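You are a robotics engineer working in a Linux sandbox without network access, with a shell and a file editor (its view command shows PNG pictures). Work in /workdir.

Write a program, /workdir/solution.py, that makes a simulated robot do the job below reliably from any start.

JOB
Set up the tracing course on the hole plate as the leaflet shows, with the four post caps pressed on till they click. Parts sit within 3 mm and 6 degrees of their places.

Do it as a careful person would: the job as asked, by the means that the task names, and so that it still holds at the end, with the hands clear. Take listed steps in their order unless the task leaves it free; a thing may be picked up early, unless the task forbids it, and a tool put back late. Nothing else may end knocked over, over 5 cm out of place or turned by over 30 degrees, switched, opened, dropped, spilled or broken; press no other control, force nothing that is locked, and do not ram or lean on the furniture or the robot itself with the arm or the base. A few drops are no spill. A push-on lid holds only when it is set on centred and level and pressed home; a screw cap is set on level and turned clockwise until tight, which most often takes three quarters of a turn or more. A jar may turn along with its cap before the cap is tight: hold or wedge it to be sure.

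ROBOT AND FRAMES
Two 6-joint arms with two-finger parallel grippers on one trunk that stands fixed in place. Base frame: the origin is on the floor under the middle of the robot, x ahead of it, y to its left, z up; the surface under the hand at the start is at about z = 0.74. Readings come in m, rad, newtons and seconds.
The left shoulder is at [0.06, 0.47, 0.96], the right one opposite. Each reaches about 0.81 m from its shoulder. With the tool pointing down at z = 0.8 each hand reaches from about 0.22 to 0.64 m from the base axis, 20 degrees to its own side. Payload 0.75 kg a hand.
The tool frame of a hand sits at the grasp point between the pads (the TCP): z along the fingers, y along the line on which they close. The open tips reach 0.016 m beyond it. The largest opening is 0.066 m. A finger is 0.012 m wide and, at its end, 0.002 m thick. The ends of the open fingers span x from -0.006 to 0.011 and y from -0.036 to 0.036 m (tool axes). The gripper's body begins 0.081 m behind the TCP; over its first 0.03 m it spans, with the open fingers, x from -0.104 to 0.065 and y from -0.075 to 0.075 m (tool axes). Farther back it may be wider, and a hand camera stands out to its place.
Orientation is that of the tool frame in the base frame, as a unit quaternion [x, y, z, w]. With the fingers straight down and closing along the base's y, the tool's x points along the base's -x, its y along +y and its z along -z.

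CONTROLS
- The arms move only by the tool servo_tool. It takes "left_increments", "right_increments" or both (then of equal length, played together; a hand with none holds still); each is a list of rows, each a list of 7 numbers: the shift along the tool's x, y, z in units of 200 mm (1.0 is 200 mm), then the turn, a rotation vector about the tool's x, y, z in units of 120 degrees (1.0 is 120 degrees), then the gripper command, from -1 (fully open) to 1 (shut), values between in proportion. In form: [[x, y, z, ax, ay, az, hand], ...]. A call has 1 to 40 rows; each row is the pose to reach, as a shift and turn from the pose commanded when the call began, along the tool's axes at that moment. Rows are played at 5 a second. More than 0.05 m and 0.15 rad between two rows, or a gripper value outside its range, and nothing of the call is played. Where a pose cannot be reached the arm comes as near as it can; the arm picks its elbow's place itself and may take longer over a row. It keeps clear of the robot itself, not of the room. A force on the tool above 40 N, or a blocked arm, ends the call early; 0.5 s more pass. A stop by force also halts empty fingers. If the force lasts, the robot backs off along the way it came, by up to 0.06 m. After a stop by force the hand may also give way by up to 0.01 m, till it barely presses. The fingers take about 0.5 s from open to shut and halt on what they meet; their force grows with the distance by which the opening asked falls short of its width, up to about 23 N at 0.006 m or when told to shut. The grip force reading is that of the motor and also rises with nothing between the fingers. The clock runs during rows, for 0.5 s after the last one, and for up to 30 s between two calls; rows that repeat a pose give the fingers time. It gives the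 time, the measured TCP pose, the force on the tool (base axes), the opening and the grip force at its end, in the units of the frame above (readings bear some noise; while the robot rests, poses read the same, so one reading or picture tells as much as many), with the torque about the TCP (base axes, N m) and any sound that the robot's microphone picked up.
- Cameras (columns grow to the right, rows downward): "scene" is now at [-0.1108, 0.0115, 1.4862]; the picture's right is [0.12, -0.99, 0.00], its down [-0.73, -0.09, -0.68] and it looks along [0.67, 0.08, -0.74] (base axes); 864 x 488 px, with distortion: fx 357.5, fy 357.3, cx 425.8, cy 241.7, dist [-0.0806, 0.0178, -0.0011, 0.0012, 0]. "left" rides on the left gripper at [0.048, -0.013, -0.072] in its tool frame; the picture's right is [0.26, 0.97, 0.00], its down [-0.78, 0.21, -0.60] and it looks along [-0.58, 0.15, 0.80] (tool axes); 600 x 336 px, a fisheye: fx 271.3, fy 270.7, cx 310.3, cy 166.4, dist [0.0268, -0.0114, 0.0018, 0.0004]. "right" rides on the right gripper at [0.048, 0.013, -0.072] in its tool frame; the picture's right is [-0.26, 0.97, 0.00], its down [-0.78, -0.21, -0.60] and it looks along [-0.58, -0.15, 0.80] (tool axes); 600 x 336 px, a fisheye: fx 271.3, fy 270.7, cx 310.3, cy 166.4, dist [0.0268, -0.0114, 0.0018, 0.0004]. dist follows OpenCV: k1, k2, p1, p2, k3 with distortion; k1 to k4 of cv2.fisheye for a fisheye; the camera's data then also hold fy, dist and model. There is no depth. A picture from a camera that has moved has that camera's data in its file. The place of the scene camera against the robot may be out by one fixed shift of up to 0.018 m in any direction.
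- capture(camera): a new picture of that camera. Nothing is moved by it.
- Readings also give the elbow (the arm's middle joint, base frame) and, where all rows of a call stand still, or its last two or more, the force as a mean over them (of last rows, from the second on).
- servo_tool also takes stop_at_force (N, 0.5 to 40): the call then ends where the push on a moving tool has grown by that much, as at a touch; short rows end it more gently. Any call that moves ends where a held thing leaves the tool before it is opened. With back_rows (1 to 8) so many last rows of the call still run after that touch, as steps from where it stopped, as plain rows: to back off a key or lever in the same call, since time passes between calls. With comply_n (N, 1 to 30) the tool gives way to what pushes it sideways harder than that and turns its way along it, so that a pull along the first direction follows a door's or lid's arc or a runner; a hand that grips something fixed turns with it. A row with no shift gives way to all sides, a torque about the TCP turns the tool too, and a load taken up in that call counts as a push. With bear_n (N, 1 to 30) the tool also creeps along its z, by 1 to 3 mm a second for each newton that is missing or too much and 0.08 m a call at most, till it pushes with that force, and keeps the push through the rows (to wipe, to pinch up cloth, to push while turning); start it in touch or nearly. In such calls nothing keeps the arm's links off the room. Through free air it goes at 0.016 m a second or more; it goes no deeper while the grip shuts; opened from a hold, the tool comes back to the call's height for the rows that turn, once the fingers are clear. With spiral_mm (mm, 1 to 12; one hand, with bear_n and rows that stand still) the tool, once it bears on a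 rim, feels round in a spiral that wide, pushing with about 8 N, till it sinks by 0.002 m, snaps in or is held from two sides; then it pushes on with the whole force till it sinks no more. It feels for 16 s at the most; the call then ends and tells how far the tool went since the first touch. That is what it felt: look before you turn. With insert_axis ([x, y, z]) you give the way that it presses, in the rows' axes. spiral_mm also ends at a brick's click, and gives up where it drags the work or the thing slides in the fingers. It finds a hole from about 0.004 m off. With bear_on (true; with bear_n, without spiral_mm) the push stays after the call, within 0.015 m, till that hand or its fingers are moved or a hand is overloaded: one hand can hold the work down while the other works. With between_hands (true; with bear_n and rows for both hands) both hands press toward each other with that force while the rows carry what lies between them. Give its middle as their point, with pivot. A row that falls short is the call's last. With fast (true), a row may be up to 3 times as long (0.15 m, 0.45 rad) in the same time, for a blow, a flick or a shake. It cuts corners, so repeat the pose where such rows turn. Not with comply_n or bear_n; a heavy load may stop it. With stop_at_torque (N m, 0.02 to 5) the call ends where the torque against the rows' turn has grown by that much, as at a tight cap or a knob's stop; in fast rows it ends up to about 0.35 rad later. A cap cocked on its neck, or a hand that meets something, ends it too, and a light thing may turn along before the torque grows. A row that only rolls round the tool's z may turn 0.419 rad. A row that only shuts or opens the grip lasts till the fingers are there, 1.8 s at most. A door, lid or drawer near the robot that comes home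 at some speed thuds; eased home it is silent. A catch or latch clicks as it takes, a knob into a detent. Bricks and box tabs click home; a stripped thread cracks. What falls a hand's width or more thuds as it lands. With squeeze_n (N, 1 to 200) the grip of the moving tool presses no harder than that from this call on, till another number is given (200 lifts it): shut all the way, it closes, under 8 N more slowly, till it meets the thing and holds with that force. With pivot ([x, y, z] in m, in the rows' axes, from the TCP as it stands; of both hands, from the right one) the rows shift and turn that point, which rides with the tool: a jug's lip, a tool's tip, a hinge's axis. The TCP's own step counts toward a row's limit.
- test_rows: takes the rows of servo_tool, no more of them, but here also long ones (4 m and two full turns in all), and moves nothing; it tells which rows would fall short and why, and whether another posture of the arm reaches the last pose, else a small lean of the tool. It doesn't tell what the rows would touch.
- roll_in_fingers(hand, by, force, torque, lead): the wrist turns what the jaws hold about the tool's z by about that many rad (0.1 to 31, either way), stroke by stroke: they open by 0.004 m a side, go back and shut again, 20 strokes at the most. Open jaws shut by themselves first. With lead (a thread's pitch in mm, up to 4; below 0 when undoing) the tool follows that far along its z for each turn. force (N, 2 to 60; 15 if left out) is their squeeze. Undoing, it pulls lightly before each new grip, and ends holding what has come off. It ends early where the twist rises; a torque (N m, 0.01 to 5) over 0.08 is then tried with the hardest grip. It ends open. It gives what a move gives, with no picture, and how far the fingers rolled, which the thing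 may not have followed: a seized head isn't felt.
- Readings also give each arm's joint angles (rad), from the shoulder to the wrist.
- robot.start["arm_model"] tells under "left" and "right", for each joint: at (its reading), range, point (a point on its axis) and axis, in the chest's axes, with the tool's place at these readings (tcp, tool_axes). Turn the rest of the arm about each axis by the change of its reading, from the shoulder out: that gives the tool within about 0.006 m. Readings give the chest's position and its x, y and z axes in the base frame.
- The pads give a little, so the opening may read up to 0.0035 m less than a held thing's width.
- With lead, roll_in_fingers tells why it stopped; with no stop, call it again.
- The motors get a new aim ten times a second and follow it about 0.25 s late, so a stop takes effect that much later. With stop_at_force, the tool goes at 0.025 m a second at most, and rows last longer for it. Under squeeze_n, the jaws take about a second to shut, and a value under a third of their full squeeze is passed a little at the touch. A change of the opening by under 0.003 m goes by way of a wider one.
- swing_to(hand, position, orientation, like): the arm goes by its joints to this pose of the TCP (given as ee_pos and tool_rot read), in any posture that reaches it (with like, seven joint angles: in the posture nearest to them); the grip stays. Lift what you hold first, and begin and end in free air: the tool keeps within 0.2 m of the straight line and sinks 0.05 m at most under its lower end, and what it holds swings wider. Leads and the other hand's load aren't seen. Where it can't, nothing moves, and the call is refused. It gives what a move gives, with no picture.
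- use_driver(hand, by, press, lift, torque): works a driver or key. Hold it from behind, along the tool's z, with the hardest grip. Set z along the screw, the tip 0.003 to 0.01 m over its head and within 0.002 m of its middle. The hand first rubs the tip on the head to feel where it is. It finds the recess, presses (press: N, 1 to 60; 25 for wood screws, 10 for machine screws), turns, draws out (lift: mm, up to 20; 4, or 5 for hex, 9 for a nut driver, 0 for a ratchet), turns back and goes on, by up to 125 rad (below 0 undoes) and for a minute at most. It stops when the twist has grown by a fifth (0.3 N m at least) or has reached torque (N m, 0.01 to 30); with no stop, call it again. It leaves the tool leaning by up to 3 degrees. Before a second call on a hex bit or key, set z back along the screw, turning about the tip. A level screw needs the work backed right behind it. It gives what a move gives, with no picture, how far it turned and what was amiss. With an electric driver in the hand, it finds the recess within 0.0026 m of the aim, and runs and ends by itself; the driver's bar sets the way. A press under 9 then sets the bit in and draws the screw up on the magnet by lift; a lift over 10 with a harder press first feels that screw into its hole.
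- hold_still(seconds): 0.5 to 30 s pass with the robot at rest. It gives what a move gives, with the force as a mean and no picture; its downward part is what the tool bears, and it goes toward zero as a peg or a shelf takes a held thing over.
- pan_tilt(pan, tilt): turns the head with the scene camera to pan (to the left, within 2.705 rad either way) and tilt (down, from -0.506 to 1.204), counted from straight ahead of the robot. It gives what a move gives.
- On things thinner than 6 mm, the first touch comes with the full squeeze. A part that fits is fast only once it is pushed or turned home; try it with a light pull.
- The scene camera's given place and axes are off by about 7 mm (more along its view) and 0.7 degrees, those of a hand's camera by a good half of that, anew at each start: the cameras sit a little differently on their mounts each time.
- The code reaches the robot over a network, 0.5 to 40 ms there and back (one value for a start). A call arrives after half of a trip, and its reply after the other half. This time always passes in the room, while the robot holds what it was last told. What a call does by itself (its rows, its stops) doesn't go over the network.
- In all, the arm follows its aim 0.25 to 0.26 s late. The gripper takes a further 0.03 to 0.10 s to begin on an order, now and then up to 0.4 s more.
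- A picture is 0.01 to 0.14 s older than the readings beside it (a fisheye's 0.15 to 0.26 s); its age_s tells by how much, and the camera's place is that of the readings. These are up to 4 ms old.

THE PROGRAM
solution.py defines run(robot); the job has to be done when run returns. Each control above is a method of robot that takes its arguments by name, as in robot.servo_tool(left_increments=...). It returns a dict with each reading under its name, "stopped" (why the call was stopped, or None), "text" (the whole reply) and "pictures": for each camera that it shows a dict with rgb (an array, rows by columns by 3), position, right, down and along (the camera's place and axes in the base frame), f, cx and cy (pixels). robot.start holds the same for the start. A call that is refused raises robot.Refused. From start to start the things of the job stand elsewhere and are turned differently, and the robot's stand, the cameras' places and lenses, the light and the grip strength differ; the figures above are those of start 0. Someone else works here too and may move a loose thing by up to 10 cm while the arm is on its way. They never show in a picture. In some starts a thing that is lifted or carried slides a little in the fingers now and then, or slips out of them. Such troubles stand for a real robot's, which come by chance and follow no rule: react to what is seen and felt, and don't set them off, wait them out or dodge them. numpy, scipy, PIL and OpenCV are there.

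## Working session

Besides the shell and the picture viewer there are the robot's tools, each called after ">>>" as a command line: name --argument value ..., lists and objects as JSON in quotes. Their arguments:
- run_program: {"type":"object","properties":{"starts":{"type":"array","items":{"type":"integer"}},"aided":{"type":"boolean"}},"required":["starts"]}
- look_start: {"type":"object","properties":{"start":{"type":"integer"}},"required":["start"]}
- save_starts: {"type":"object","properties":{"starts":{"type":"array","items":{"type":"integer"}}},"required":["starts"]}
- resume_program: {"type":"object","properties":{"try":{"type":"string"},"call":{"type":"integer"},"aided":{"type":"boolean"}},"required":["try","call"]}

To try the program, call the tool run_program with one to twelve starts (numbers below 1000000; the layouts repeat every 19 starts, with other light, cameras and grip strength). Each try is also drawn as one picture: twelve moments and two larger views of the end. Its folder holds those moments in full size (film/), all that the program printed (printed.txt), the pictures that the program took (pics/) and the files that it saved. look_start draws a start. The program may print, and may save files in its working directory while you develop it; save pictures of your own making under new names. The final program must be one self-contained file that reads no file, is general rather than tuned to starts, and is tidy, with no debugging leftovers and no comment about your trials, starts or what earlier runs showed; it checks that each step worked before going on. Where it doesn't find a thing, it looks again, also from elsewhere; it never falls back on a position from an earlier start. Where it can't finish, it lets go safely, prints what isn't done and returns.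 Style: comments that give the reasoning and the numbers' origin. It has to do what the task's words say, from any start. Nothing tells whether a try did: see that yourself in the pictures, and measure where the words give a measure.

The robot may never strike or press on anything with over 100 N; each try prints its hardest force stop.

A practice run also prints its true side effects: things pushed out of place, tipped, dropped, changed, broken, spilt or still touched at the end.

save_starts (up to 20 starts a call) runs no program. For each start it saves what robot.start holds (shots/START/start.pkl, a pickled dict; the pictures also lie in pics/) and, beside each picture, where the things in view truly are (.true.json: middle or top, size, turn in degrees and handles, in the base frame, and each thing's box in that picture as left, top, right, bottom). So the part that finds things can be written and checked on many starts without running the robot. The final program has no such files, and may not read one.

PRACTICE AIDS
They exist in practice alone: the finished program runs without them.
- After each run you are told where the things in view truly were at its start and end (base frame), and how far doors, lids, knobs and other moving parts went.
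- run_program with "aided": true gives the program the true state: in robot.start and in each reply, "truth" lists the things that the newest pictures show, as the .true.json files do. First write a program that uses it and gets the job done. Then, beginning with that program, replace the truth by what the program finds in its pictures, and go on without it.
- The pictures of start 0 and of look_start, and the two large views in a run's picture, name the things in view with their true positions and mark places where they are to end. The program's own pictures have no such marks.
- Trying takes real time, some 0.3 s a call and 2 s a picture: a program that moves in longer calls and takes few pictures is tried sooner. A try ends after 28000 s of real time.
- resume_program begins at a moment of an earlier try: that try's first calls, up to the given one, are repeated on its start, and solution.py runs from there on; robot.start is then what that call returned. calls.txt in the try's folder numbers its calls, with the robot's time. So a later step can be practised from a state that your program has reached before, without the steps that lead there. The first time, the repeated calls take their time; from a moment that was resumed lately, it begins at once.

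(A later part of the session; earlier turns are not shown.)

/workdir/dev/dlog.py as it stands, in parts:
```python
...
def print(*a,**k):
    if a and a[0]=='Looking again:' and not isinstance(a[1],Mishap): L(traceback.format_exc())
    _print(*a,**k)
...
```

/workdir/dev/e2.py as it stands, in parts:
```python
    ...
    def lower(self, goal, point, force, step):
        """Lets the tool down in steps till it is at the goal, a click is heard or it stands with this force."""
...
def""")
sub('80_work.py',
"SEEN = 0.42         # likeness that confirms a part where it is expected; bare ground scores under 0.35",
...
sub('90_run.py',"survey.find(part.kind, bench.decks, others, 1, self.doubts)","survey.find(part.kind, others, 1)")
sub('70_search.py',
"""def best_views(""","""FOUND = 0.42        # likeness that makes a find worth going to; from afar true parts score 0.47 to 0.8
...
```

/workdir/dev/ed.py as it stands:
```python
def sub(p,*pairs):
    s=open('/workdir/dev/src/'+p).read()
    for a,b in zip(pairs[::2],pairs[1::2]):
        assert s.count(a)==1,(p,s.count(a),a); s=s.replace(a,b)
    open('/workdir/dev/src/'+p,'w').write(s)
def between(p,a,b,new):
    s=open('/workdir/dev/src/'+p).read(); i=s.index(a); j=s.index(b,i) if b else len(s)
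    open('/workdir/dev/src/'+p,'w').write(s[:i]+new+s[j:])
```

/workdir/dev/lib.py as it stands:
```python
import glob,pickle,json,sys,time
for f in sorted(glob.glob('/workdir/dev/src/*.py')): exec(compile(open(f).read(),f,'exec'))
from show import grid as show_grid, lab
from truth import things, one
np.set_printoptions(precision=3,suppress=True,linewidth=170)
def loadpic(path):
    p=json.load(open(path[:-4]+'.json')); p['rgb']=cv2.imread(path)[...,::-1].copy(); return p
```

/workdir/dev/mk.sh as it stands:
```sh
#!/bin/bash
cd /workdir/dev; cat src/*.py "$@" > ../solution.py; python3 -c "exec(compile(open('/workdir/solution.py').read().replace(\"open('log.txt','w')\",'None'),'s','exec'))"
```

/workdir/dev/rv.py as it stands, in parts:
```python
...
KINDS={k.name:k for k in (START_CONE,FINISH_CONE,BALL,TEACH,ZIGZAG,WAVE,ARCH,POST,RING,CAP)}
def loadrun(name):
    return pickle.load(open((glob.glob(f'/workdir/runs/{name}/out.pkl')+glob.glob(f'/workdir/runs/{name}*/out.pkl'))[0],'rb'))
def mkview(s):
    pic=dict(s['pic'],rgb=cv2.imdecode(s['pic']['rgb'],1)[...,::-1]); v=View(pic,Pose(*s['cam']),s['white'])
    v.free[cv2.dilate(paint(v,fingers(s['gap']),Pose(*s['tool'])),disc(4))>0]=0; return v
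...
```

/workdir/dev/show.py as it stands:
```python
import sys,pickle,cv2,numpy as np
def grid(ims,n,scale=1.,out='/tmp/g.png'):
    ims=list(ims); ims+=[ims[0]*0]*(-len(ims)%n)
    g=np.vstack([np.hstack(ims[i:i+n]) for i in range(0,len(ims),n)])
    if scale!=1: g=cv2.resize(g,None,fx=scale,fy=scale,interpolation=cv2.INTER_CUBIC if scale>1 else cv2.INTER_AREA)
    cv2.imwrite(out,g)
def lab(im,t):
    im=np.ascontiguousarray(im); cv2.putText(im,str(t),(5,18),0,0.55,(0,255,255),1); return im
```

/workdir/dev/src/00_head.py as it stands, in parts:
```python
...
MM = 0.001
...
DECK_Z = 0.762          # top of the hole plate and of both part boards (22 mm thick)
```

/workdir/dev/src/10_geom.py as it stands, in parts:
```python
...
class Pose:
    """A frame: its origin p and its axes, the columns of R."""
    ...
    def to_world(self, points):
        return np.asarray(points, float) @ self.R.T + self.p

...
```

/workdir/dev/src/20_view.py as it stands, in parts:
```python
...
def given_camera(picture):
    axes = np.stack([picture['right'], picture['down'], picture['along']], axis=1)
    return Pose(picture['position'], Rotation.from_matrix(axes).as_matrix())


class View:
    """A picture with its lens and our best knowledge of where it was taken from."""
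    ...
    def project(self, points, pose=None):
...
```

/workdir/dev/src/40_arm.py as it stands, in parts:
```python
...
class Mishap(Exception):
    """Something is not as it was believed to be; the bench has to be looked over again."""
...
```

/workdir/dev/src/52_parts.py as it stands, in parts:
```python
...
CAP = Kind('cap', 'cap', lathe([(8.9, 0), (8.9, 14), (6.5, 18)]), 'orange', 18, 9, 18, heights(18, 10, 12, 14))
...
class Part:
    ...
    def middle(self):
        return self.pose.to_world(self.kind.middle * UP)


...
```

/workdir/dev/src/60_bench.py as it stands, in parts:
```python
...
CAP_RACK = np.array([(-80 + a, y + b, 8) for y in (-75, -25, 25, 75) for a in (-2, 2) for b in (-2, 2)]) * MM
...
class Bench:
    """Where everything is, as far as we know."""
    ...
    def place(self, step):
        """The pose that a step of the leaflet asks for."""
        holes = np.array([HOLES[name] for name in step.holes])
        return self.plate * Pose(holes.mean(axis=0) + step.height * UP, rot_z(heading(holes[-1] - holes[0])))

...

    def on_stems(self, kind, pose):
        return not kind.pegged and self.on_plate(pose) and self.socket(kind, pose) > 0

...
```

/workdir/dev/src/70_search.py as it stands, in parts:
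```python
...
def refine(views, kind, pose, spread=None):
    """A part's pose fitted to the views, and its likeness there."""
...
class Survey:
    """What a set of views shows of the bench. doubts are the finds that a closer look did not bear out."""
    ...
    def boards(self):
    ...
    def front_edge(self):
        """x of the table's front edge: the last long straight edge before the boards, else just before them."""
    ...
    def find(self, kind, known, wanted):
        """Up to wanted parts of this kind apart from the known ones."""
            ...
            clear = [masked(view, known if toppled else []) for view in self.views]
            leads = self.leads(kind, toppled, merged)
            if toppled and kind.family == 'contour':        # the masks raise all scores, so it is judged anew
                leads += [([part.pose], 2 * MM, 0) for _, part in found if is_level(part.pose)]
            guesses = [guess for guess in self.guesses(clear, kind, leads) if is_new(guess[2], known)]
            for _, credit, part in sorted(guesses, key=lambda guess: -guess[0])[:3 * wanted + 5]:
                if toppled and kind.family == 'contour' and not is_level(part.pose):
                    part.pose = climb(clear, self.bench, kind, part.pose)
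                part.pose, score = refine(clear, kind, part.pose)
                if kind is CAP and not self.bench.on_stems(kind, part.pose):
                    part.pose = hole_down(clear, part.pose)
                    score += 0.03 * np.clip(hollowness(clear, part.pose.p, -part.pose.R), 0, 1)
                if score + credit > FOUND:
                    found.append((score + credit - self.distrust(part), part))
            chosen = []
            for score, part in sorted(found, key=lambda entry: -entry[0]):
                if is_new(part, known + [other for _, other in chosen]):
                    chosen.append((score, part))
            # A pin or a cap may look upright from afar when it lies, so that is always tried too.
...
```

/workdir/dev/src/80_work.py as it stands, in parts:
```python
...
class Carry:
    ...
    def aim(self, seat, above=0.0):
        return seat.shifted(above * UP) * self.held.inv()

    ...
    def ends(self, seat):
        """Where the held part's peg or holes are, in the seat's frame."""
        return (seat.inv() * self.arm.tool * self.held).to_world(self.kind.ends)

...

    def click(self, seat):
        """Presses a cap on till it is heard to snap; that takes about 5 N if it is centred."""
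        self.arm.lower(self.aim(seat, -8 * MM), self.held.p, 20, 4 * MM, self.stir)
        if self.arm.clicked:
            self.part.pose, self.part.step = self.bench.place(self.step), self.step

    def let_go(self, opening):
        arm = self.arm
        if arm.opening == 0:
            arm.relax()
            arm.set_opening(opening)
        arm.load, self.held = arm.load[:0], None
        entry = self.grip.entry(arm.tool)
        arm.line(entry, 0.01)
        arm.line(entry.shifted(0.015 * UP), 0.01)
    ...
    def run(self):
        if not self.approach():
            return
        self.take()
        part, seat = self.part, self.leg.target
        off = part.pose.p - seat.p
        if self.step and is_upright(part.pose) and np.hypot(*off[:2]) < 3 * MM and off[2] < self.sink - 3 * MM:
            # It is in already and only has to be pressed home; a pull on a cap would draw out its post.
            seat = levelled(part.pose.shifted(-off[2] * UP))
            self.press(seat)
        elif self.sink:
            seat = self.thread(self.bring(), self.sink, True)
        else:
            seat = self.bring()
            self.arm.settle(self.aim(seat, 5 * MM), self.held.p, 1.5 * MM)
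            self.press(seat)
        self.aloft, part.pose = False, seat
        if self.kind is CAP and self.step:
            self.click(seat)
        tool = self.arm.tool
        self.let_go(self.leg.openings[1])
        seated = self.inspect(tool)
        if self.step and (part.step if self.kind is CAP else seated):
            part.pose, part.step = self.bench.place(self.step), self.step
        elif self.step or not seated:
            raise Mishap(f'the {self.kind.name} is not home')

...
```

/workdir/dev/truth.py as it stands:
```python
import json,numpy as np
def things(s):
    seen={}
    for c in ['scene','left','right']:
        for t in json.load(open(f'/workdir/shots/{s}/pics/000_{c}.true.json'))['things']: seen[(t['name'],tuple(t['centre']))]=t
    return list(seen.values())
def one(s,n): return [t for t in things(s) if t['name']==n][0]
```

```bash
cd /workdir/dev; cat > /tmp/e.py <<'EOF'
from ed import *
sub('60_bench.py','''    def on_stems(self, kind, pose):
''','''    def at_cap_peg(self, point):
        """Whether a point is over a place where a board may have a peg for a cap."""
        return any(np.linalg.norm((board.to_world(CAP_RACK) - point)[:, :2], axis=1).min() < 5 * MM
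                   for board in self.boards)

    def on_stems(self, kind, pose):
''')
sub('70_search.py','''                part.pose, score = refine(clear, kind, part.pose)
                if kind is CAP and not self.bench.on_stems(kind, part.pose):
''','''                on_peg = kind is CAP and self.bench.at_cap_peg(part.middle)
                if on_peg:      # there it can only stand with its hole down
                    part.pose = Pose([*part.middle[:2], DECK_Z])
                part.pose, score = refine(clear, kind, part.pose)
                if kind is CAP and not on_peg and not self.bench.on_stems(kind, part.pose):
''')
sub('80_work.py','''    def click(self, seat):
        """Presses a cap on till it is heard to snap; that takes about 5 N if it is centred."""
        self.arm.lower(self.aim(seat, -8 * MM), self.held.p, 20, 4 * MM, self.stir)
        if self.arm.clicked:
            self.part.pose, self.part.step = self.bench.place(self.step), self.step
''','''    def click(self, seat):
        """Presses a cap on till it is heard to snap; that takes about 5 N if it is centred.

        One that sinks 3 mm past its seat in silence is not on the stem, and would fall if it were let go.
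        """
        brought, home = self.aloft, self.part.pose
        self.aloft, self.part.pose = False, seat
        self.arm.lower(self.aim(seat, -8 * MM), self.held.p, 20, 4 * MM, self.stir)
        if self.arm.clicked:
            self.part.pose, self.part.step = self.bench.place(self.step), self.step
        elif brought and self.ends(seat)[0, 2] < -3 * MM:
            self.aloft, self.part.pose = True, home
            raise Mishap('the cap has missed its stem')
''','''        self.aloft, part.pose = False, seat
        if self.kind is CAP and self.step:
            self.click(seat)
''','''        if self.kind is CAP and self.step:
            self.click(seat)
        else:
            self.aloft, part.pose = False, seat
''')
EOF
PYTHONPATH=. python3 /tmp/e.py && awk 'length>120' src/*.py
cat > t_cap3.py <<'EOF'
from t_rec import *
import gc
for name in sys.argv[1:]:
  for f in sorted(glob.glob(f'/workdir/runs/{name}*/out.pkl')):
    run=f.split('/')[3]; d=loadrun(run); e=d['events'][0]
    views=[mkview(s) for s in d['shots'][e['n']-e.get('nv',16):e['n']]]
    b=Bench(Pose(*e['plate'])); sv=Survey(views,b,[]); b.boards=sv.boards(); b.front=sv.front_edge()
    b.parts=[Part(KINDS[k],Pose(*p)) for k,p,_ in e['parts'] if k not in ('cap','ring','post')]
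    F=sv.find(CAP,b.parts,4)
    print(run,' '.join('%s up%.0f peg%.1f'%((p.pose.p/MM).round().astype(int),p.pose.R[2,2],min(np.linalg.norm((x.to_world(CAP_RACK)-p.middle)[:,:2],axis=1).min() for x in b.boards)/MM) for p in F),flush=True)
    del d,views,sv; gc.collect()
EOF
export OMP_NUM_THREADS=1; (timeout 500 python3 t_cap3.py 029_start124 023_start58 023_start73 027_start113 025_start94 027_start11[4-7] 027_start12 > /tmp/a.txt 2>&1 &) ; timeout 500 python3 t_cap3.py 029_start11 029_start12[036789] 029_start149 > /tmp/b.txt 2>&1; sleep 20; cat /tmp/a.txt /tmp/b.txt
```

```text
029_start124 [ 404 -349  761] up1 peg1.5 [ 401 -198  760] up1 peg2.1 [ 403 -298  761] up1 peg2.1 [ 401 -248  760] up1 peg2.0
023_start58 [ 417 -461  762] up1 peg1.6 [ 416 -412  762] up1 peg2.2 [ 412 -362  762] up1 peg1.0 [ 410 -312  762] up1 peg1.4
027_start113 [ 399 -406  761] up1 peg2.6 [ 399 -356  761] up1 peg2.6 [ 399 -305  762] up1 peg1.7 [ 340 -195  749] up-0 peg74.8
025_start94 [ 400 -405  761] up1 peg2.2 [ 400 -354  761] up1 peg1.5 [ 400 -304  761] up1 peg1.7 [ 339 -193  749] up-0 peg75.9
027_start114 [ 390 -293  762] up1 peg2.1 [ 388 -343  762] up1 peg2.3 [ 396 -193  760] up1 peg2.5 [ 393 -244  761] up1 peg2.3
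027_start115 [ 416 -461  762] up1 peg1.7 [ 415 -412  762] up1 peg2.0 [ 410 -313  761] up1 peg0.4 [ 411 -362  762] up1 peg0.9
027_start116 [ 415 -351  761] up1 peg2.0 [ 414 -301  762] up1 peg2.7 [ 412 -201  762] up1 peg2.4 [ 413 -251  762] up1 peg2.3
027_start117 [ 349 -402  762] up1 peg2.8 [ 349 -302  762] up1 peg2.1 [ 349 -253  762] up1 peg2.0 [ 349 -352  762] up1 peg2.3
027_start121 [ 462 -408  762] up1 peg2.6 [ 462 -358  762] up1 peg2.6 [ 462 -308  762] up1 peg2.6 [ 462 -257  762] up1 peg2.1
027_start122 [ 396 -357  761] up1 peg2.5 [ 399 -307  762] up1 peg2.1 [ 407 -207  762] up1 peg2.3 [ 403 -257  762] up1 peg2.1
027_start125 [ 408 -200  762] up1 peg2.3 [ 409 -350  762] up1 peg2.1 [ 408 -300  762] up1 peg1.6 [ 408 -250  762] up1 peg2.2
029_start118 [ 383 -301  762] up1 peg2.0 [ 382 -251  762] up1 peg2.1 [ 383 -351  762] up1 peg2.0 [ 382 -201  762] up1 peg1.9
029_start119 [ 400 -356  761] up1 peg1.6 [ 400 -305  762] up1 peg2.5 [ 400 -206  761] up1 peg1.6 [ 400 -256  761] up1 peg1.6
029_start120 [ 361 -454  761] up1 peg1.9 [ 360 -405  762] up1 peg2.8 [ 375 -316  762] up1 peg15.8 [ 360 -355  762] up1 peg2.6
029_start123 [ 409 -356  762] up1 peg2.2 [ 409 -306  762] up1 peg2.3 [ 409 -206  762] up1 peg2.4 [ 409 -256  762] up1 peg2.4
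029_start126 [ 404 -359  763] up1 peg2.4 [ 404 -309  763] up1 peg2.4 [ 404 -259  763] up1 peg2.5 [ 406 -206  761] up1 peg1.8
029_start127 [ 357 -399  762] up1 peg2.5 [ 354 -299  762] up1 peg2.4 [ 356 -349  762] up1 peg2.6 [ 354 -249  763] up1 peg2.3
029_start128 [ 413 -357  762] up1 peg1.7 [ 415 -406  762] up1 peg2.4 [ 413 -257  762] up1 peg1.9 [ 413 -307  762] up1 peg2.1
029_start129 [ 402 -347  762] up1 peg2.7 [ 402 -297  763] up1 peg2.7 [ 402 -247  762] up1 peg2.7 [ 402 -197  762] up1 peg2.5
029_start149 [ 400 -410  761] up1 peg2.5 [ 401 -360  762] up1 peg2.4 [ 401 -310  762] up1 peg2.7 [ 402 -259  761] up1 peg1.8
```

```bash
cd /workdir/dev; export OMP_NUM_THREADS=1; cp -r src /tmp/src_030; timeout 400 python3 mock.py 3 0.3 2>&1 | tail -8 | cut -c1-200; ./mk.sh; wc ../solution.py; grep -n -i "open(\|pickle\|truth\|debug\|print(" ../solution.py; grep -n -i "#.*\b\(start [0-9]\|runs\?\|trial\|tries\|layout\)\b" ../solution.py; python3 -m pyflakes ../solution.py 2>&1 | head
```

```text
Looking again: the hole plate is not where it was
The course is set up.
calls 701 t 798.2000000000023
  2364  15950 121267 ../solution.py
2355:            print('Looking again:', trouble)
2362:        print('The hands are not parked:', trouble)
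2364:    print('Not done: ' + ', '.join(left) if left else 'The course is set up.')
python3.13: No module named pyflakes
```

>>> run_program --starts '[132,133,134,135,136,137,138,139,140,141]'

```text
start 132: the program ran to its end; ended at 1273 s after 1051 calls; force stops 0; side effects: none; picture: runs/030_start132/film.png
truly, at the start (base frame, m): hole plate middle [0.499, -0.045, 0.753], turned 145.0 degrees; start cone middle [0.317, -0.173, 0.75], turned -153.0 degrees; gauge ball middle [0.317, -0.09, 0.773], turned -4.0 degrees; teach point middle [0.629, -0.232, 0.775], turned 123.0 degrees; finish cone middle [0.629, -0.319, 0.769], turned -138.0 degrees; course post middle [0.565, -0.255, 0.784], turned -90.0 degrees; course post middle [0.565, -0.305, 0.784], turned -90.0 degrees; course post middle [0.565, -0.355, 0.784], turned -90.0 degrees; course post middle [0.565, -0.405, 0.784], turned -90.0 degrees; wave contour middle [0.575, 0.22, 0.801], turned -90.0 degrees; zigzag contour middle [0.465, 0.22, 0.803], turned -90.0 degrees; arch contour middle [0.52, 0.22, 0.806], turned -90.0 degrees; spacer ring middle [0.397, 0.255, 0.766], turned -90.0 degrees; spacer ring middle [0.386, 0.194, 0.766], turned 138.0 degrees; post cap middle [0.347, -0.204, 0.749], turned -177.0 degrees; post cap middle [0.405, -0.305, 0.771], turned -90.0 degrees
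truly, at the end (base frame, m): hole plate middle [0.499, -0.045, 0.753], turned 145.0 degrees; start cone middle [0.593, -0.085, 0.777], turned -108.0 degrees; gauge ball middle [0.471, -0.05, 0.781], turned -18.0 degrees; teach point middle [0.527, -0.04, 0.783], turned -171.0 degrees; finish cone middle [0.405, -0.005, 0.777], turned -92.0 degrees; course post middle [0.483, 0.039, 0.784], turned -21.0 degrees; course post middle [0.514, -0.128, 0.784], turned -35.0 degrees; course post middle [0.416, -0.06, 0.784], turned -45.0 degrees; wave contour middle [0.533, 0.004, 0.823], turned -35.0 degrees; zigzag contour middle [0.465, -0.094, 0.825], turned -35.0 degrees; arch contour middle [0.548, -0.079, 0.836], turned -125.0 degrees; spacer ring middle [0.416, -0.06, 0.804], turned -97.0 degrees; spacer ring middle [0.484, 0.038, 0.804], turned 93.0 degrees; post cap middle [0.583, -0.03, 0.818], turned 178.0 degrees; post cap middle [0.483, 0.039, 0.818], turned -124.0 degrees; post cap middle [0.514, -0.128, 0.818], turned -14.0 degrees
The course is set up.

start 133: the program ran to its end; ended at 1256 s after 1063 calls; force stops 0; side effects: none; picture: runs/030_start133/film.png
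truly, at the start (base frame, m): hole plate middle [0.464, 0.018, 0.753], turned 0.0 degrees; start cone middle [0.308, -0.071, 0.769], turned 83.0 degrees; gauge ball middle [0.63, -0.031, 0.773], turned -4.0 degrees; teach point middle [0.399, -0.437, 0.775], turned -128.0 degrees; finish cone middle [0.561, -0.129, 0.769], turned 91.0 degrees; course post middle [0.554, -0.207, 0.784], turned -93.0 degrees; course post middle [0.552, -0.257, 0.784], turned -93.0 degrees; course post middle [0.549, -0.307, 0.784], turned -93.0 degrees; course post middle [0.546, -0.357, 0.784], turned -93.0 degrees; wave contour middle [0.601, 0.249, 0.801], turned -97.0 degrees; zigzag contour middle [0.492, 0.262, 0.803], turned -97.0 degrees; arch contour middle [0.547, 0.256, 0.806], turned -97.0 degrees; spacer ring middle [0.429, 0.305, 0.766], turned -97.0 degrees; spacer ring middle [0.42, 0.236, 0.766], turned -97.0 degrees; post cap middle [0.395, -0.198, 0.771], turned -93.0 degrees; post cap middle [0.392, -0.248, 0.771], turned -93.0 degrees
truly, at the end (base frame, m): hole plate middle [0.464, 0.018, 0.753], turned 0.0 degrees; start cone middle [0.364, -0.002, 0.777], turned 82.0 degrees; gauge ball middle [0.484, 0.038, 0.781], turned 27.0 degrees; teach point middle [0.444, -0.002, 0.783], turned -98.0 degrees; finish cone middle [0.564, 0.038, 0.777], turned 151.0 degrees; course post middle [0.524, -0.042, 0.784], turned -114.0 degrees; course post middle [0.524, 0.078, 0.784], turned -82.0 degrees; course post middle [0.404, -0.042, 0.784], turned -96.0 degrees; course post middle [0.404, 0.078, 0.784], turned -54.0 degrees; wave contour middle [0.464, -0.042, 0.823], turned 0.0 degrees; zigzag contour middle [0.464, 0.078, 0.825], turned 0.0 degrees; arch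 contour middle [0.404, 0.018, 0.836], turned -90.0 degrees; spacer ring middle [0.524, 0.078, 0.804], turned -79.0 degrees; spacer ring middle [0.523, -0.042, 0.804], turned -139.0 degrees; post cap middle [0.524, -0.042, 0.818], turned -123.0 degrees; post cap middle [0.524, 0.078, 0.818], turned -64.0 degrees
Looking again: the ring is not where it was
The course is set up.

start 134: the program ran to its end; ended at 1123 s after 948 calls; force stops 0; side effects: none; picture: runs/030_start134/film.png
truly, at the start (base frame, m): hole plate middle [0.437, -0.061, 0.753], turned -7.0 degrees; start cone middle [0.327, -0.219, 0.769], turned 90.0 degrees; gauge ball middle [0.315, -0.325, 0.75], turned 93.0 degrees; teach point middle [0.655, -0.474, 0.775], turned 63.0 degrees; finish cone middle [0.533, -0.25, 0.769], turned -160.0 degrees; course post middle [0.571, -0.307, 0.784], turned -88.0 degrees; course post middle [0.573, -0.357, 0.784], turned -88.0 degrees; course post middle [0.575, -0.407, 0.784], turned -88.0 degrees; course post middle [0.577, -0.457, 0.784], turned -88.0 degrees; wave contour middle [0.581, 0.175, 0.801], turned -90.0 degrees; zigzag contour middle [0.471, 0.176, 0.803], turned -90.0 degrees; arch contour middle [0.526, 0.175, 0.806], turned -90.0 degrees; spacer ring middle [0.403, 0.211, 0.766], turned -90.0 degrees; spacer ring middle [0.403, 0.141, 0.766], turned -90.0 degrees; post cap middle [0.412, -0.313, 0.771], turned -88.0 degrees; post cap middle [0.414, -0.363, 0.771], turned -88.0 degrees
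truly, at the end (base frame, m): hole plate middle [0.437, -0.061, 0.753], turned -7.0 degrees; start cone middle [0.335, -0.069, 0.777], turned 104.0 degrees; gauge ball middle [0.459, -0.044, 0.781], turned -59.0 degrees; teach point middle [0.415, -0.079, 0.783], turned 86.0 degrees; finish cone middle [0.538, -0.053, 0.777], turned -147.0 degrees; course post middle [0.503, -0.009, 0.784], turned -25.0 degrees; course post middle [0.384, 0.005, 0.784], turned -15.0 degrees; course post middle [0.489, -0.127, 0.784], turned -18.0 degrees; course post middle [0.37, -0.114, 0.784], turned -40.0 degrees; wave contour middle [0.43, -0.121, 0.823], turned -6.0 degrees; zigzag contour middle [0.444, -0.002, 0.825], turned -7.0 degrees; arch contour middle [0.378, -0.054, 0.836], turned -97.0 degrees; spacer ring middle [0.489, -0.127, 0.804], turned -68.0 degrees; spacer ring middle [0.503, -0.009, 0.804], turned 101.0 degrees; post cap middle [0.503, -0.009, 0.818], turned -85.0 degrees; post cap middle [0.384, 0.005, 0.818], turned 25.0 degrees
The course is set up.

start 135: the program ran to its end; ended at 1198 s after 979 calls; force stops 0; side effects: none; picture: runs/030_start135/film.png
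truly, at the start (base frame, m): hole plate middle [0.481, 0.005, 0.753], turned -98.0 degrees; start cone middle [0.63, -0.185, 0.769], turned -139.0 degrees; gauge ball middle [0.641, -0.12, 0.773], turned 104.0 degrees; teach point middle [0.418, -0.404, 0.775], turned -93.0 degrees; finish cone middle [0.331, -0.177, 0.769], turned -169.0 degrees; course post middle [0.565, -0.205, 0.784], turned -90.0 degrees; course post middle [0.565, -0.255, 0.784], turned -90.0 degrees; course post middle [0.565, -0.305, 0.784], turned -90.0 degrees; course post middle [0.565, -0.355, 0.784], turned -90.0 degrees; wave contour middle [0.53, 0.269, 0.801], turned -88.0 degrees; zigzag contour middle [0.42, 0.266, 0.803], turned -88.0 degrees; arch contour middle [0.475, 0.268, 0.806], turned -88.0 degrees; spacer ring middle [0.351, 0.299, 0.766], turned -88.0 degrees; spacer ring middle [0.353, 0.229, 0.766], turned -88.0 degrees; post cap middle [0.405, -0.205, 0.771], turned -90.0 degrees; post cap middle [0.405, -0.255, 0.771], turned -90.0 degrees
truly, at the end (base frame, m): hole plate middle [0.481, 0.005, 0.753], turned -98.0 degrees; start cone middle [0.474, 0.107, 0.777], turned -164.0 degrees; gauge ball middle [0.498, -0.018, 0.781], turned 118.0 degrees; teach point middle [0.464, 0.027, 0.783], turned -10.0 degrees; finish cone middle [0.487, -0.097, 0.777], turned -174.0 degrees; course post middle [0.548, 0.056, 0.784], turned -86.0 degrees; course post middle [0.532, -0.063, 0.784], turned -41.0 degrees; course post middle [0.414, -0.047, 0.784], turned -27.0 degrees; course post middle [0.429, 0.072, 0.784], turned -46.0 degrees; wave contour middle [0.421, 0.012, 0.823], turned -97.0 degrees; zigzag contour middle [0.54, -0.003, 0.825], turned 83.0 degrees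; arch contour middle [0.489, 0.064, 0.836], turned -7.0 degrees; spacer ring middle [0.413, -0.047, 0.804], turned 32.0 degrees; spacer ring middle [0.532, -0.063, 0.804], turned -126.0 degrees; post cap middle [0.548, 0.056, 0.818], turned -107.0 degrees; post cap middle [0.532, -0.063, 0.818], turned -77.0 degrees
The course is set up.

start 136: the program ran to its end; ended at 963 s after 873 calls; force stops 0; side effects: none; picture: runs/030_start136/film.png
truly, at the start (base frame, m): hole plate middle [0.399, -0.055, 0.753], turned 165.0 degrees; start cone middle [0.618, -0.493, 0.769], turned 64.0 degrees; gauge ball middle [0.538, -0.531, 0.773], turned -167.0 degrees; teach point middle [0.377, -0.517, 0.775], turned 59.0 degrees; finish cone middle [0.611, -0.216, 0.769], turned 112.0 degrees; course post middle [0.515, -0.255, 0.784], turned -90.0 degrees; course post middle [0.515, -0.305, 0.784], turned -90.0 degrees; course post middle [0.515, -0.355, 0.784], turned -90.0 degrees; course post middle [0.515, -0.405, 0.784], turned -90.0 degrees; wave contour middle [0.573, 0.225, 0.801], turned -81.0 degrees; zigzag contour middle [0.464, 0.209, 0.803], turned -81.0 degrees; arch contour middle [0.518, 0.217, 0.806], turned -81.0 degrees; spacer ring middle [0.391, 0.233, 0.766], turned -81.0 degrees; spacer ring middle [0.402, 0.164, 0.766], turned -81.0 degrees; post cap middle [0.355, -0.255, 0.771], turned -90.0 degrees; post cap middle [0.355, -0.305, 0.771], turned -90.0 degrees
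truly, at the end (base frame, m): hole plate middle [0.399, -0.055, 0.753], turned 165.0 degrees; start cone middle [0.5, -0.061, 0.777], turned 118.0 degrees; gauge ball middle [0.374, -0.069, 0.781], turned -102.0 degrees; teach point middle [0.423, -0.04, 0.783], turned 124.0 degrees; finish cone middle [0.297, -0.048, 0.777], turned 146.0 degrees; course post middle [0.472, -0.012, 0.784], turned -94.0 degrees; course post middle [0.356, 0.019, 0.784], turned -86.0 degrees; course post middle [0.441, -0.128, 0.784], turned -100.0 degrees; course post middle [0.325, -0.097, 0.784], turned -47.0 degrees; wave contour middle [0.414, 0.004, 0.823], turned -15.0 degrees; zigzag contour middle [0.384, -0.112, 0.825], turned -15.0 degrees; arch contour middle [0.458, -0.07, 0.836], turned -105.0 degrees; spacer ring middle [0.326, -0.097, 0.804], turned -107.0 degrees; spacer ring middle [0.357, 0.019, 0.804], turned -87.0 degrees; post cap middle [0.472, -0.012, 0.818], turned 145.0 degrees; post cap middle [0.356, 0.019, 0.818], turned -86.0 degrees
The course is set up.

start 137: the program ran to its end; ended at 1202 s after 999 calls; force stops 0; side effects: none; picture: runs/030_start137/film.png
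truly, at the start (base frame, m): hole plate middle [0.464, -0.009, 0.753], turned -10.0 degrees; start cone middle [0.289, -0.144, 0.769], turned -146.0 degrees; gauge ball middle [0.509, -0.502, 0.773], turned 47.0 degrees; teach point middle [0.435, -0.484, 0.775], turned -153.0 degrees; finish cone middle [0.267, -0.368, 0.75], turned -87.0 degrees; course post middle [0.539, -0.198, 0.784], turned -90.0 degrees; course post middle [0.539, -0.248, 0.784], turned -90.0 degrees; course post middle [0.54, -0.298, 0.784], turned -90.0 degrees; course post middle [0.54, -0.348, 0.784], turned -90.0 degrees; wave contour middle [0.497, 0.231, 0.801], turned -111.0 degrees; zigzag contour middle [0.394, 0.269, 0.803], turned -111.0 degrees; arch contour middle [0.445, 0.25, 0.806], turned -111.0 degrees; spacer ring middle [0.343, 0.326, 0.766], turned -111.0 degrees; spacer ring middle [0.318, 0.26, 0.766], turned -111.0 degrees; post cap middle [0.379, -0.199, 0.771], turned -90.0 degrees; post cap middle [0.379, -0.249, 0.771], turned -90.0 degrees
truly, at the end (base frame, m): hole plate middle [0.464, -0.009, 0.753], turned -10.0 degrees; start cone middle [0.362, -0.011, 0.777], turned -127.0 degrees; gauge ball middle [0.487, 0.007, 0.781], turned 77.0 degrees; teach point middle [0.441, -0.025, 0.783], turned -102.0 degrees; finish cone middle [0.566, -0.008, 0.777], turned 38.0 degrees; course post middle [0.534, 0.038, 0.784], turned -49.0 degrees; course post middle [0.512, -0.079, 0.784], turned -109.0 degrees; course post middle [0.416, 0.06, 0.784], turned -10.0 degrees; course post middle [0.394, -0.058, 0.784], turned -49.0 degrees; wave contour middle [0.453, -0.068, 0.823], turned -11.0 degrees; zigzag contour middle [0.476, 0.049, 0.825], turned -10.0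 degrees; arch contour middle [0.405, 0.001, 0.836], turned -100.0 degrees; spacer ring middle [0.511, -0.08, 0.804], turned -172.0 degrees; spacer ring middle [0.534, 0.038, 0.804], turned -123.0 degrees; post cap middle [0.534, 0.038, 0.818], turned -19.0 degrees; post cap middle [0.512, -0.079, 0.818], turned -101.0 degrees
The course is set up.

start 138: the program ran to its end; ended at 1402 s after 1198 calls; force stops 0; side effects: none; picture: runs/030_start138/film.png
truly, at the start (base frame, m): hole plate middle [0.488, 0.01, 0.753], turned -178.0 degrees; start cone middle [0.539, -0.514, 0.769], turned 66.0 degrees; gauge ball middle [0.496, -0.16, 0.773], turned 27.0 degrees; teach point middle [0.676, -0.321, 0.775], turned 33.0 degrees; finish cone middle [0.401, -0.427, 0.769], turned -25.0 degrees; course post middle [0.565, -0.205, 0.784], turned -90.0 degrees; course post middle [0.565, -0.255, 0.784], turned -90.0 degrees; course post middle [0.565, -0.305, 0.784], turned -90.0 degrees; course post middle [0.565, -0.355, 0.784], turned -90.0 degrees; wave contour middle [0.536, 0.322, 0.795], turned 87.0 degrees; zigzag contour middle [0.422, 0.35, 0.795], turned -8.0 degrees; arch contour middle [0.432, 0.169, 0.798], turned 3.0 degrees; spacer ring middle [0.387, 0.297, 0.766], turned -86.0 degrees; spacer ring middle [0.391, 0.227, 0.766], turned -86.0 degrees; post cap middle [0.405, -0.205, 0.771], turned -90.0 degrees; post cap middle [0.405, -0.255, 0.771], turned -90.0 degrees
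truly, at the end (base frame, m): hole plate middle [0.488, 0.01, 0.753], turned -178.0 degrees; start cone middle [0.588, 0.034, 0.777], turned -147.0 degrees; gauge ball middle [0.469, -0.01, 0.781], turned 0.0 degrees; teach point middle [0.508, 0.031, 0.783], turned 65.0 degrees; finish cone middle [0.389, -0.013, 0.777], turned -4.0 degrees; course post middle [0.55, -0.048, 0.784], turned -122.0 degrees; course post middle [0.546, 0.072, 0.784], turned -77.0 degrees; course post middle [0.43, -0.052, 0.784], turned -98.0 degrees; course post middle [0.426, 0.068, 0.784], turned -49.0 degrees; wave contour middle [0.486, 0.07, 0.823], turned -178.0 degrees; zigzag contour middle [0.49, -0.049, 0.825], turned 2.0 degrees; arch contour middle [0.549, 0.012, 0.836], turned -88.0 degrees; spacer ring middle [0.426, 0.068, 0.804], turned -86.0 degrees; spacer ring middle [0.431, -0.051, 0.804], turned -114.0 degrees; post cap middle [0.55, -0.048, 0.818], turned 83.0 degrees; post cap middle [0.546, 0.072, 0.818], turned -40.0 degrees
Looking again: the zigzag contour has slipped from the grip
Looking again: the arch contour has slipped from the grip
The course is set up.

start 139: the program ran to its end; ended at 1017 s after 881 calls; force stops 0; side effects: none; picture: runs/030_start139/film.png
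truly, at the start (base frame, m): hole plate middle [0.393, -0.107, 0.753], turned 97.0 degrees; gauge ball middle [0.532, -0.241, 0.773], turned -161.0 degrees; teach point middle [0.293, -0.422, 0.775], turned 57.0 degrees; finish cone middle [0.427, -0.542, 0.769], turned -163.0 degrees; course post middle [0.515, -0.305, 0.784], turned -90.0 degrees; course post middle [0.515, -0.355, 0.784], turned -90.0 degrees; course post middle [0.515, -0.405, 0.784], turned -90.0 degrees; course post middle [0.515, -0.455, 0.784], turned -90.0 degrees; wave contour middle [0.575, 0.182, 0.801], turned -85.0 degrees; zigzag contour middle [0.465, 0.172, 0.803], turned -85.0 degrees; arch contour middle [0.52, 0.177, 0.806], turned -85.0 degrees; spacer ring middle [0.394, 0.2, 0.766], turned -85.0 degrees; spacer ring middle [0.401, 0.13, 0.766], turned -85.0 degrees; post cap middle [0.369, -0.317, 0.771], turned 125.0 degrees; post cap middle [0.355, -0.355, 0.771], turned -90.0 degrees; post cap middle [0.355, -0.405, 0.771], turned -90.0 degrees
truly, at the end (base frame, m): hole plate middle [0.393, -0.107, 0.753], turned 97.0 degrees; start cone middle [0.424, -0.204, 0.777], turned 121.0 degrees; gauge ball middle [0.371, -0.09, 0.781], turned -115.0 degrees; teach point middle [0.415, -0.125, 0.783], turned 154.0 degrees; finish cone middle [0.361, -0.01, 0.777], turned -96.0 degrees; course post middle [0.446, -0.041, 0.784], turned -101.0 degrees; course post middle [0.459, -0.16, 0.784], turned -112.0 degrees; course post middle [0.327, -0.055, 0.784], turned -24.0 degrees; course post middle [0.34, -0.174, 0.784], turned -49.0 degrees; wave contour middle [0.453, -0.101, 0.823], turned -84.0 degrees; zigzag contour middle [0.333, -0.115, 0.825], turned -84.0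 degrees; arch contour middle [0.4, -0.167, 0.836], turned -173.0 degrees; spacer ring middle [0.327, -0.055, 0.804], turned -118.0 degrees; spacer ring middle [0.445, -0.041, 0.804], turned -96.0 degrees; post cap middle [0.446, -0.041, 0.818], turned 172.0 degrees; post cap middle [0.459, -0.16, 0.818], turned -133.0 degrees
The course is set up.

start 140: the program ran to its end; ended at 1328 s after 1059 calls; force stops 0; side effects: none; picture: runs/030_start140/film.png
truly, at the start (base frame, m): hole plate middle [0.572, -0.053, 0.753], turned 105.0 degrees; start cone middle [0.594, -0.519, 0.769], turned -166.0 degrees; gauge ball middle [0.479, -0.555, 0.773], turned 42.0 degrees; teach point middle [0.376, -0.201, 0.775], turned -53.0 degrees; finish cone middle [0.622, -0.509, 0.75], turned 2.0 degrees; course post middle [0.615, -0.255, 0.784], turned -90.0 degrees; course post middle [0.615, -0.305, 0.784], turned -90.0 degrees; course post middle [0.615, -0.355, 0.784], turned -90.0 degrees; course post middle [0.615, -0.405, 0.784], turned -90.0 degrees; wave contour middle [0.625, 0.22, 0.801], turned -90.0 degrees; zigzag contour middle [0.515, 0.22, 0.803], turned -90.0 degrees; arch contour middle [0.57, 0.22, 0.806], turned -90.0 degrees; spacer ring middle [0.447, 0.255, 0.766], turned -90.0 degrees; spacer ring middle [0.447, 0.185, 0.766], turned -90.0 degrees; post cap middle [0.455, -0.255, 0.771], turned -90.0 degrees; post cap middle [0.455, -0.305, 0.771], turned -90.0 degrees
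truly, at the end (base frame, m): hole plate middle [0.572, -0.053, 0.753], turned 105.0 degrees; start cone middle [0.617, -0.144, 0.777], turned -131.0 degrees; gauge ball middle [0.548, -0.038, 0.781], turned 117.0 degrees; teach point middle [0.597, -0.067, 0.783], turned 61.0 degrees; finish cone middle [0.527, 0.039, 0.777], turned 67.0 degrees; course post middle [0.615, 0.021, 0.784], turned -104.0 degrees; course post middle [0.645, -0.096, 0.784], turned -44.0 degrees; course post middle [0.499, -0.01, 0.784], turned -25.0 degrees; course post middle [0.529, -0.126, 0.784], turned -66.0 degrees; wave contour middle [0.63, -0.038, 0.823], turned -75.0 degrees; zigzag contour middle [0.514, -0.068, 0.825], turned -75.0 degrees; arch contour middle [0.588, -0.11, 0.836], turned -165.0 degrees; spacer ring middle [0.499, -0.01, 0.804], turned -126.0 degrees; spacer ring middle [0.615, 0.02, 0.804], turned 165.0 degrees; post cap middle [0.615, 0.021, 0.818], turned -55.0 degrees; post cap middle [0.645, -0.096, 0.818], turned 85.0 degrees
The course is set up.

start 141: the program ran to its end; ended at 1365 s after 1127 calls; force stops 0; side effects: none; picture: runs/030_start141/film.png
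truly, at the start (base frame, m): hole plate middle [0.505, -0.009, 0.753], turned 88.0 degrees; start cone middle [0.646, -0.127, 0.769], turned -141.0 degrees; gauge ball middle [0.636, -0.014, 0.773], turned -178.0 degrees; teach point middle [0.323, -0.144, 0.775], turned 20.0 degrees; finish cone middle [0.649, -0.174, 0.769], turned -89.0 degrees; course post middle [0.574, -0.219, 0.784], turned -94.0 degrees; course post middle [0.57, -0.269, 0.784], turned -94.0 degrees; course post middle [0.567, -0.318, 0.784], turned -94.0 degrees; course post middle [0.563, -0.368, 0.784], turned -94.0 degrees; wave contour middle [0.612, 0.256, 0.801], turned -90.0 degrees; zigzag contour middle [0.502, 0.257, 0.803], turned -90.0 degrees; arch contour middle [0.557, 0.256, 0.806], turned -90.0 degrees; spacer ring middle [0.434, 0.292, 0.766], turned -90.0 degrees; spacer ring middle [0.433, 0.222, 0.766], turned -90.0 degrees; post cap middle [0.414, -0.207, 0.771], turned -94.0 degrees; post cap middle [0.411, -0.257, 0.771], turned -94.0 degrees
truly, at the end (base frame, m): hole plate middle [0.505, -0.009, 0.753], turned 88.0 degrees; start cone middle [0.521, -0.11, 0.777], turned -112.0 degrees; gauge ball middle [0.486, 0.012, 0.781], turned 140.0 degrees; teach point middle [0.524, -0.03, 0.783], turned 17.0 degrees; finish cone middle [0.488, 0.091, 0.777], turned -31.0 degrees; course post middle [0.567, 0.048, 0.784], turned -105.0 degrees; course post middle [0.563, -0.071, 0.784], turned -123.0 degrees; course post middle [0.447, 0.053, 0.784], turned -28.0 degrees; course post middle [0.443, -0.067, 0.784], turned -58.0 degrees; wave contour middle [0.565, -0.011, 0.823], turned -92.0 degrees; zigzag contour middle [0.445, -0.008, 0.825], turned -93.0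 degrees; arch contour middle [0.503, -0.069, 0.836], turned 178.0 degrees; spacer ring middle [0.447, 0.052, 0.804], turned -133.0 degrees; spacer ring middle [0.567, 0.049, 0.804], turned -101.0 degrees; post cap middle [0.567, 0.048, 0.818], turned -56.0 degrees; post cap middle [0.563, -0.071, 0.818], turned 154.0 degrees
Looking again: the wave contour does not sit in the fingers as it should
The course is set up.
```

```bash
cd /workdir/runs; ls 030_start132 030_start132/film; sed -n '1,3p;$p' 030_start132/calls.txt | cut -c1-200; for d in 030_start*; do echo $d snap $(grep -c -i "snap" $d/calls.txt) thud $(grep -c -i thud $d/calls.txt); done
cat > /tmp/m.py <<'EOF'
import numpy as np
# true end positions (mm) copied from the reply: plate x,y,yaw; start, ball, teach, finish; wave, zigzag, arch (x,y,yaw); rings; posts and caps listed
D={132:((499,-45,145),[(593,-85),(471,-50),(527,-40),(405,-5)],[(533,4,-35),(465,-94,-35),(548,-79,-125)],[(416,-60),(484,38)],[(483,39),(514,-128),(416,-60),(583,-30)]),
133:((464,18,0),[(364,-2),(484,38),(444,-2),(564,38)],[(464,-42,0),(464,78,0),(404,18,-90)],[(524,78),(523,-42)],[(524,-42),(524,78),(404,-42),(404,78)]),
134:((437,-61,-7),[(335,-69),(459,-44),(415,-79),(538,-53)],[(430,-121,-6),(444,-2,-7),(378,-54,-97)],[(489,-127),(503,-9)],[(503,-9),(384,5),(489,-127),(370,-114)]),
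135:((481,5,-98),[(474,107),(498,-18),(464,27),(487,-97)],[(421,12,-97),(540,-3,83),(489,64,-7)],[(413,-47),(532,-63)],[(548,56),(532,-63),(414,-47),(429,72)]),
136:((399,-55,165),[(500,-61),(374,-69),(423,-40),(297,-48)],[(414,4,-15),(384,-112,-15),(458,-70,-105)],[(326,-97),(357,19)],[(472,-12),(356,19),(441,-128),(325,-97)]),
137:((464,-9,-10),[(362,-11),(487,7),(441,-25),(566,-8)],[(453,-68,-11),(476,49,-10),(405,1,-100)],[(511,-80),(534,38)],[(534,38),(512,-79),(416,60),(394,-58)]),
138:((488,10,-178),[(588,34),(469,-10),(508,31),(389,-13)],[(486,70,-178),(490,-49,2),(549,12,-88)],[(426,68),(431,-51)],[(550,-48),(546,72),(430,-52),(426,68)]),
139:((393,-107,97),[(424,-204),(371,-90),(415,-125),(361,-10)],[(453,-101,-84),(333,-115,-84),(400,-167,-173)],[(327,-55),(445,-41)],[(446,-41),(459,-160),(327,-55),(340,-174)]),
140:((572,-53,105),[(617,-144),(548,-38),(597,-67),(527,39)],[(630,-38,-75),(514,-68,-75),(588,-110,-165)],[(499,-10),(615,20)],[(615,21),(645,-96),(499,-10),(529,-126)]),
141:((505,-9,88),[(521,-110),(486,12),(524,-30),(488,91)],[(565,-11,-92),(445,-8,-93),(503,-69,178)],[(447,52),(567,49)],[(567,48),(563,-71),(447,53),(443,-67)])}
for s,(p,pins,cs,rings,posts) in D.items():
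    a=np.radians(p[2]); R=np.array([[np.cos(a),-np.sin(a)],[np.sin(a),np.cos(a)]])
    H=lambda n:np.array(p[:2])+R@[('ABCDEF'.index(n[0])-2.5)*40,(int(n[1])-2.5)*40]
    e=[np.linalg.norm(H(n)-x) for n,x in zip(('A2','D3','C2','F3'),pins)]; t=[]
    for (m,n,o),c in zip((('B1','E1',0),('B4','E4',0),('B1','B4',90)),cs):
        e.append(np.linalg.norm((H(m)+H(n))/2-c[:2])); t.append(abs((c[2]-p[2]-o+90)%180-90))
    e+=[min(np.linalg.norm(H(n)-x) for x in rings) for n in ('E1','E4')]+[min(np.linalg.norm(H(n)-x) for x in posts) for n in ('B1','E1','B4','E4')]
    print(s,'worst %.1f mm, %d deg'%(max(e),max(t)))
EOF
python3 /tmp/m.py
```

```text
030_start132:
calls.txt
film
film.png
pics
printed.txt
solution.py

030_start132/film:
00_0s.png
01_34s.png
02_75s.png
03_129s.png
04_222s.png
05_308s.png
06_422s.png
07_579s.png
08_773s.png
09_950s.png
10_1111s.png
11_1273s.png
1 2.1 s swing_to
2 3.3 s swing_to
3 4.5 s pan_tilt
1051 1273.3 s swing_to
030_start132 snap 0 thud 0
030_start133 snap 0 thud 0
030_start134 snap 0 thud 0
030_start135 snap 0 thud 0
030_start136 snap 0 thud 0
030_start137 snap 0 thud 0
030_start138 snap 0 thud 0
030_start139 snap 0 thud 0
030_start140 snap 0 thud 0
030_start141 snap 0 thud 0
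132 worst 1.3 mm, 0 deg
133 worst 1.0 mm, 0 deg
134 worst 1.2 mm, 1 deg
135 worst 1.5 mm, 1 deg
136 worst 1.2 mm, 0 deg
137 worst 2.2 mm, 1 deg
138 worst 1.4 mm, 0 deg
139 worst 1.4 mm, 1 deg
140 worst 1.1 mm, 0 deg
141 worst 1.1 mm, 1 deg
```

View /workdir/runs/030_start138/film.png

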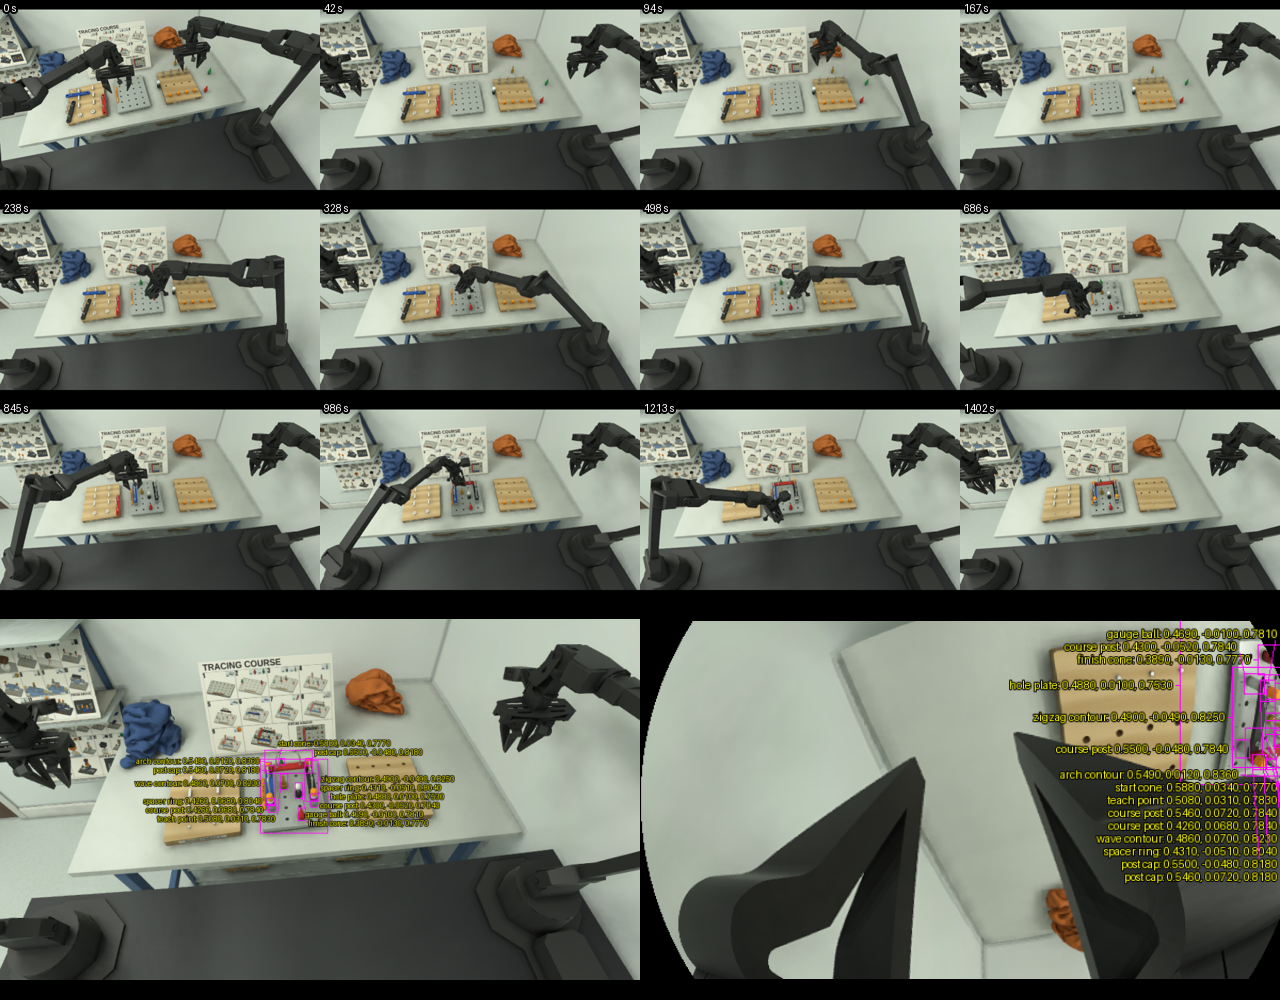

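```bash
cd /workdir/dev; ls ../runs/030_start132/pics | tail -6; ls ../runs/030_start132/pics | wc -l; cat > /tmp/end.py <<'EOF'
from lib import *
P={132:(499,-45),133:(464,18),134:(437,-61),135:(481,5),136:(399,-55),137:(464,-9),138:(488,10),139:(393,-107),140:(572,-53),141:(505,-9)}
ims=[]
for s,p in P.items():
    c=np.array([*p,790])*MM; best=None
    for f in sorted(glob.glob(f'/workdir/runs/030_start{s}/pics/*.png'),key=lambda f:int(f.split('/')[-1].split('_')[0]))[-16:]:
        pic=loadpic(f); v=View(pic,given_camera(pic)); px=v.project(c)
        cost=abs(px[0]-300)/2+abs(px[1]-75)
        if best is None or cost<best[0]: best=(cost,pic,px,f)
    _,pic,px,f=best; x=int(np.clip(px[0]-160,0,280)); im=np.ascontiguousarray(pic['rgb'][:220,x:x+320,::-1])
    ims.append(lab(cv2.resize(im,None,fx=1.5,fy=1.5,interpolation=cv2.INTER_CUBIC),f"{s} {f.split('/')[-1]}"))
show_grid(ims,3)
EOF
PYTHONPATH=. python3 /tmp/end.py
```

```text
988_right.json
988_right.png
993_right.json
993_right.png
999_right.json
999_right.png
372Traceback (most recent call last):
  File "/tmp/end.py", line 1, in <module>
    from lib import *
  File "/workdir/dev/lib.py", line 2, in <module>
    for f in sorted(glob.glob('/workdir/dev/src/*.py')): exec(compile(open(f).read(),f,'exec'))
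                                                         ~~~~^^^^^^^^^^^^^^^^^^^^^^^^^^^^^^^^^^
  File "/workdir/dev/src/00_head.py", line 6, in <module>
    import cv2
ModuleNotFoundError: No module named 'cv2'
```

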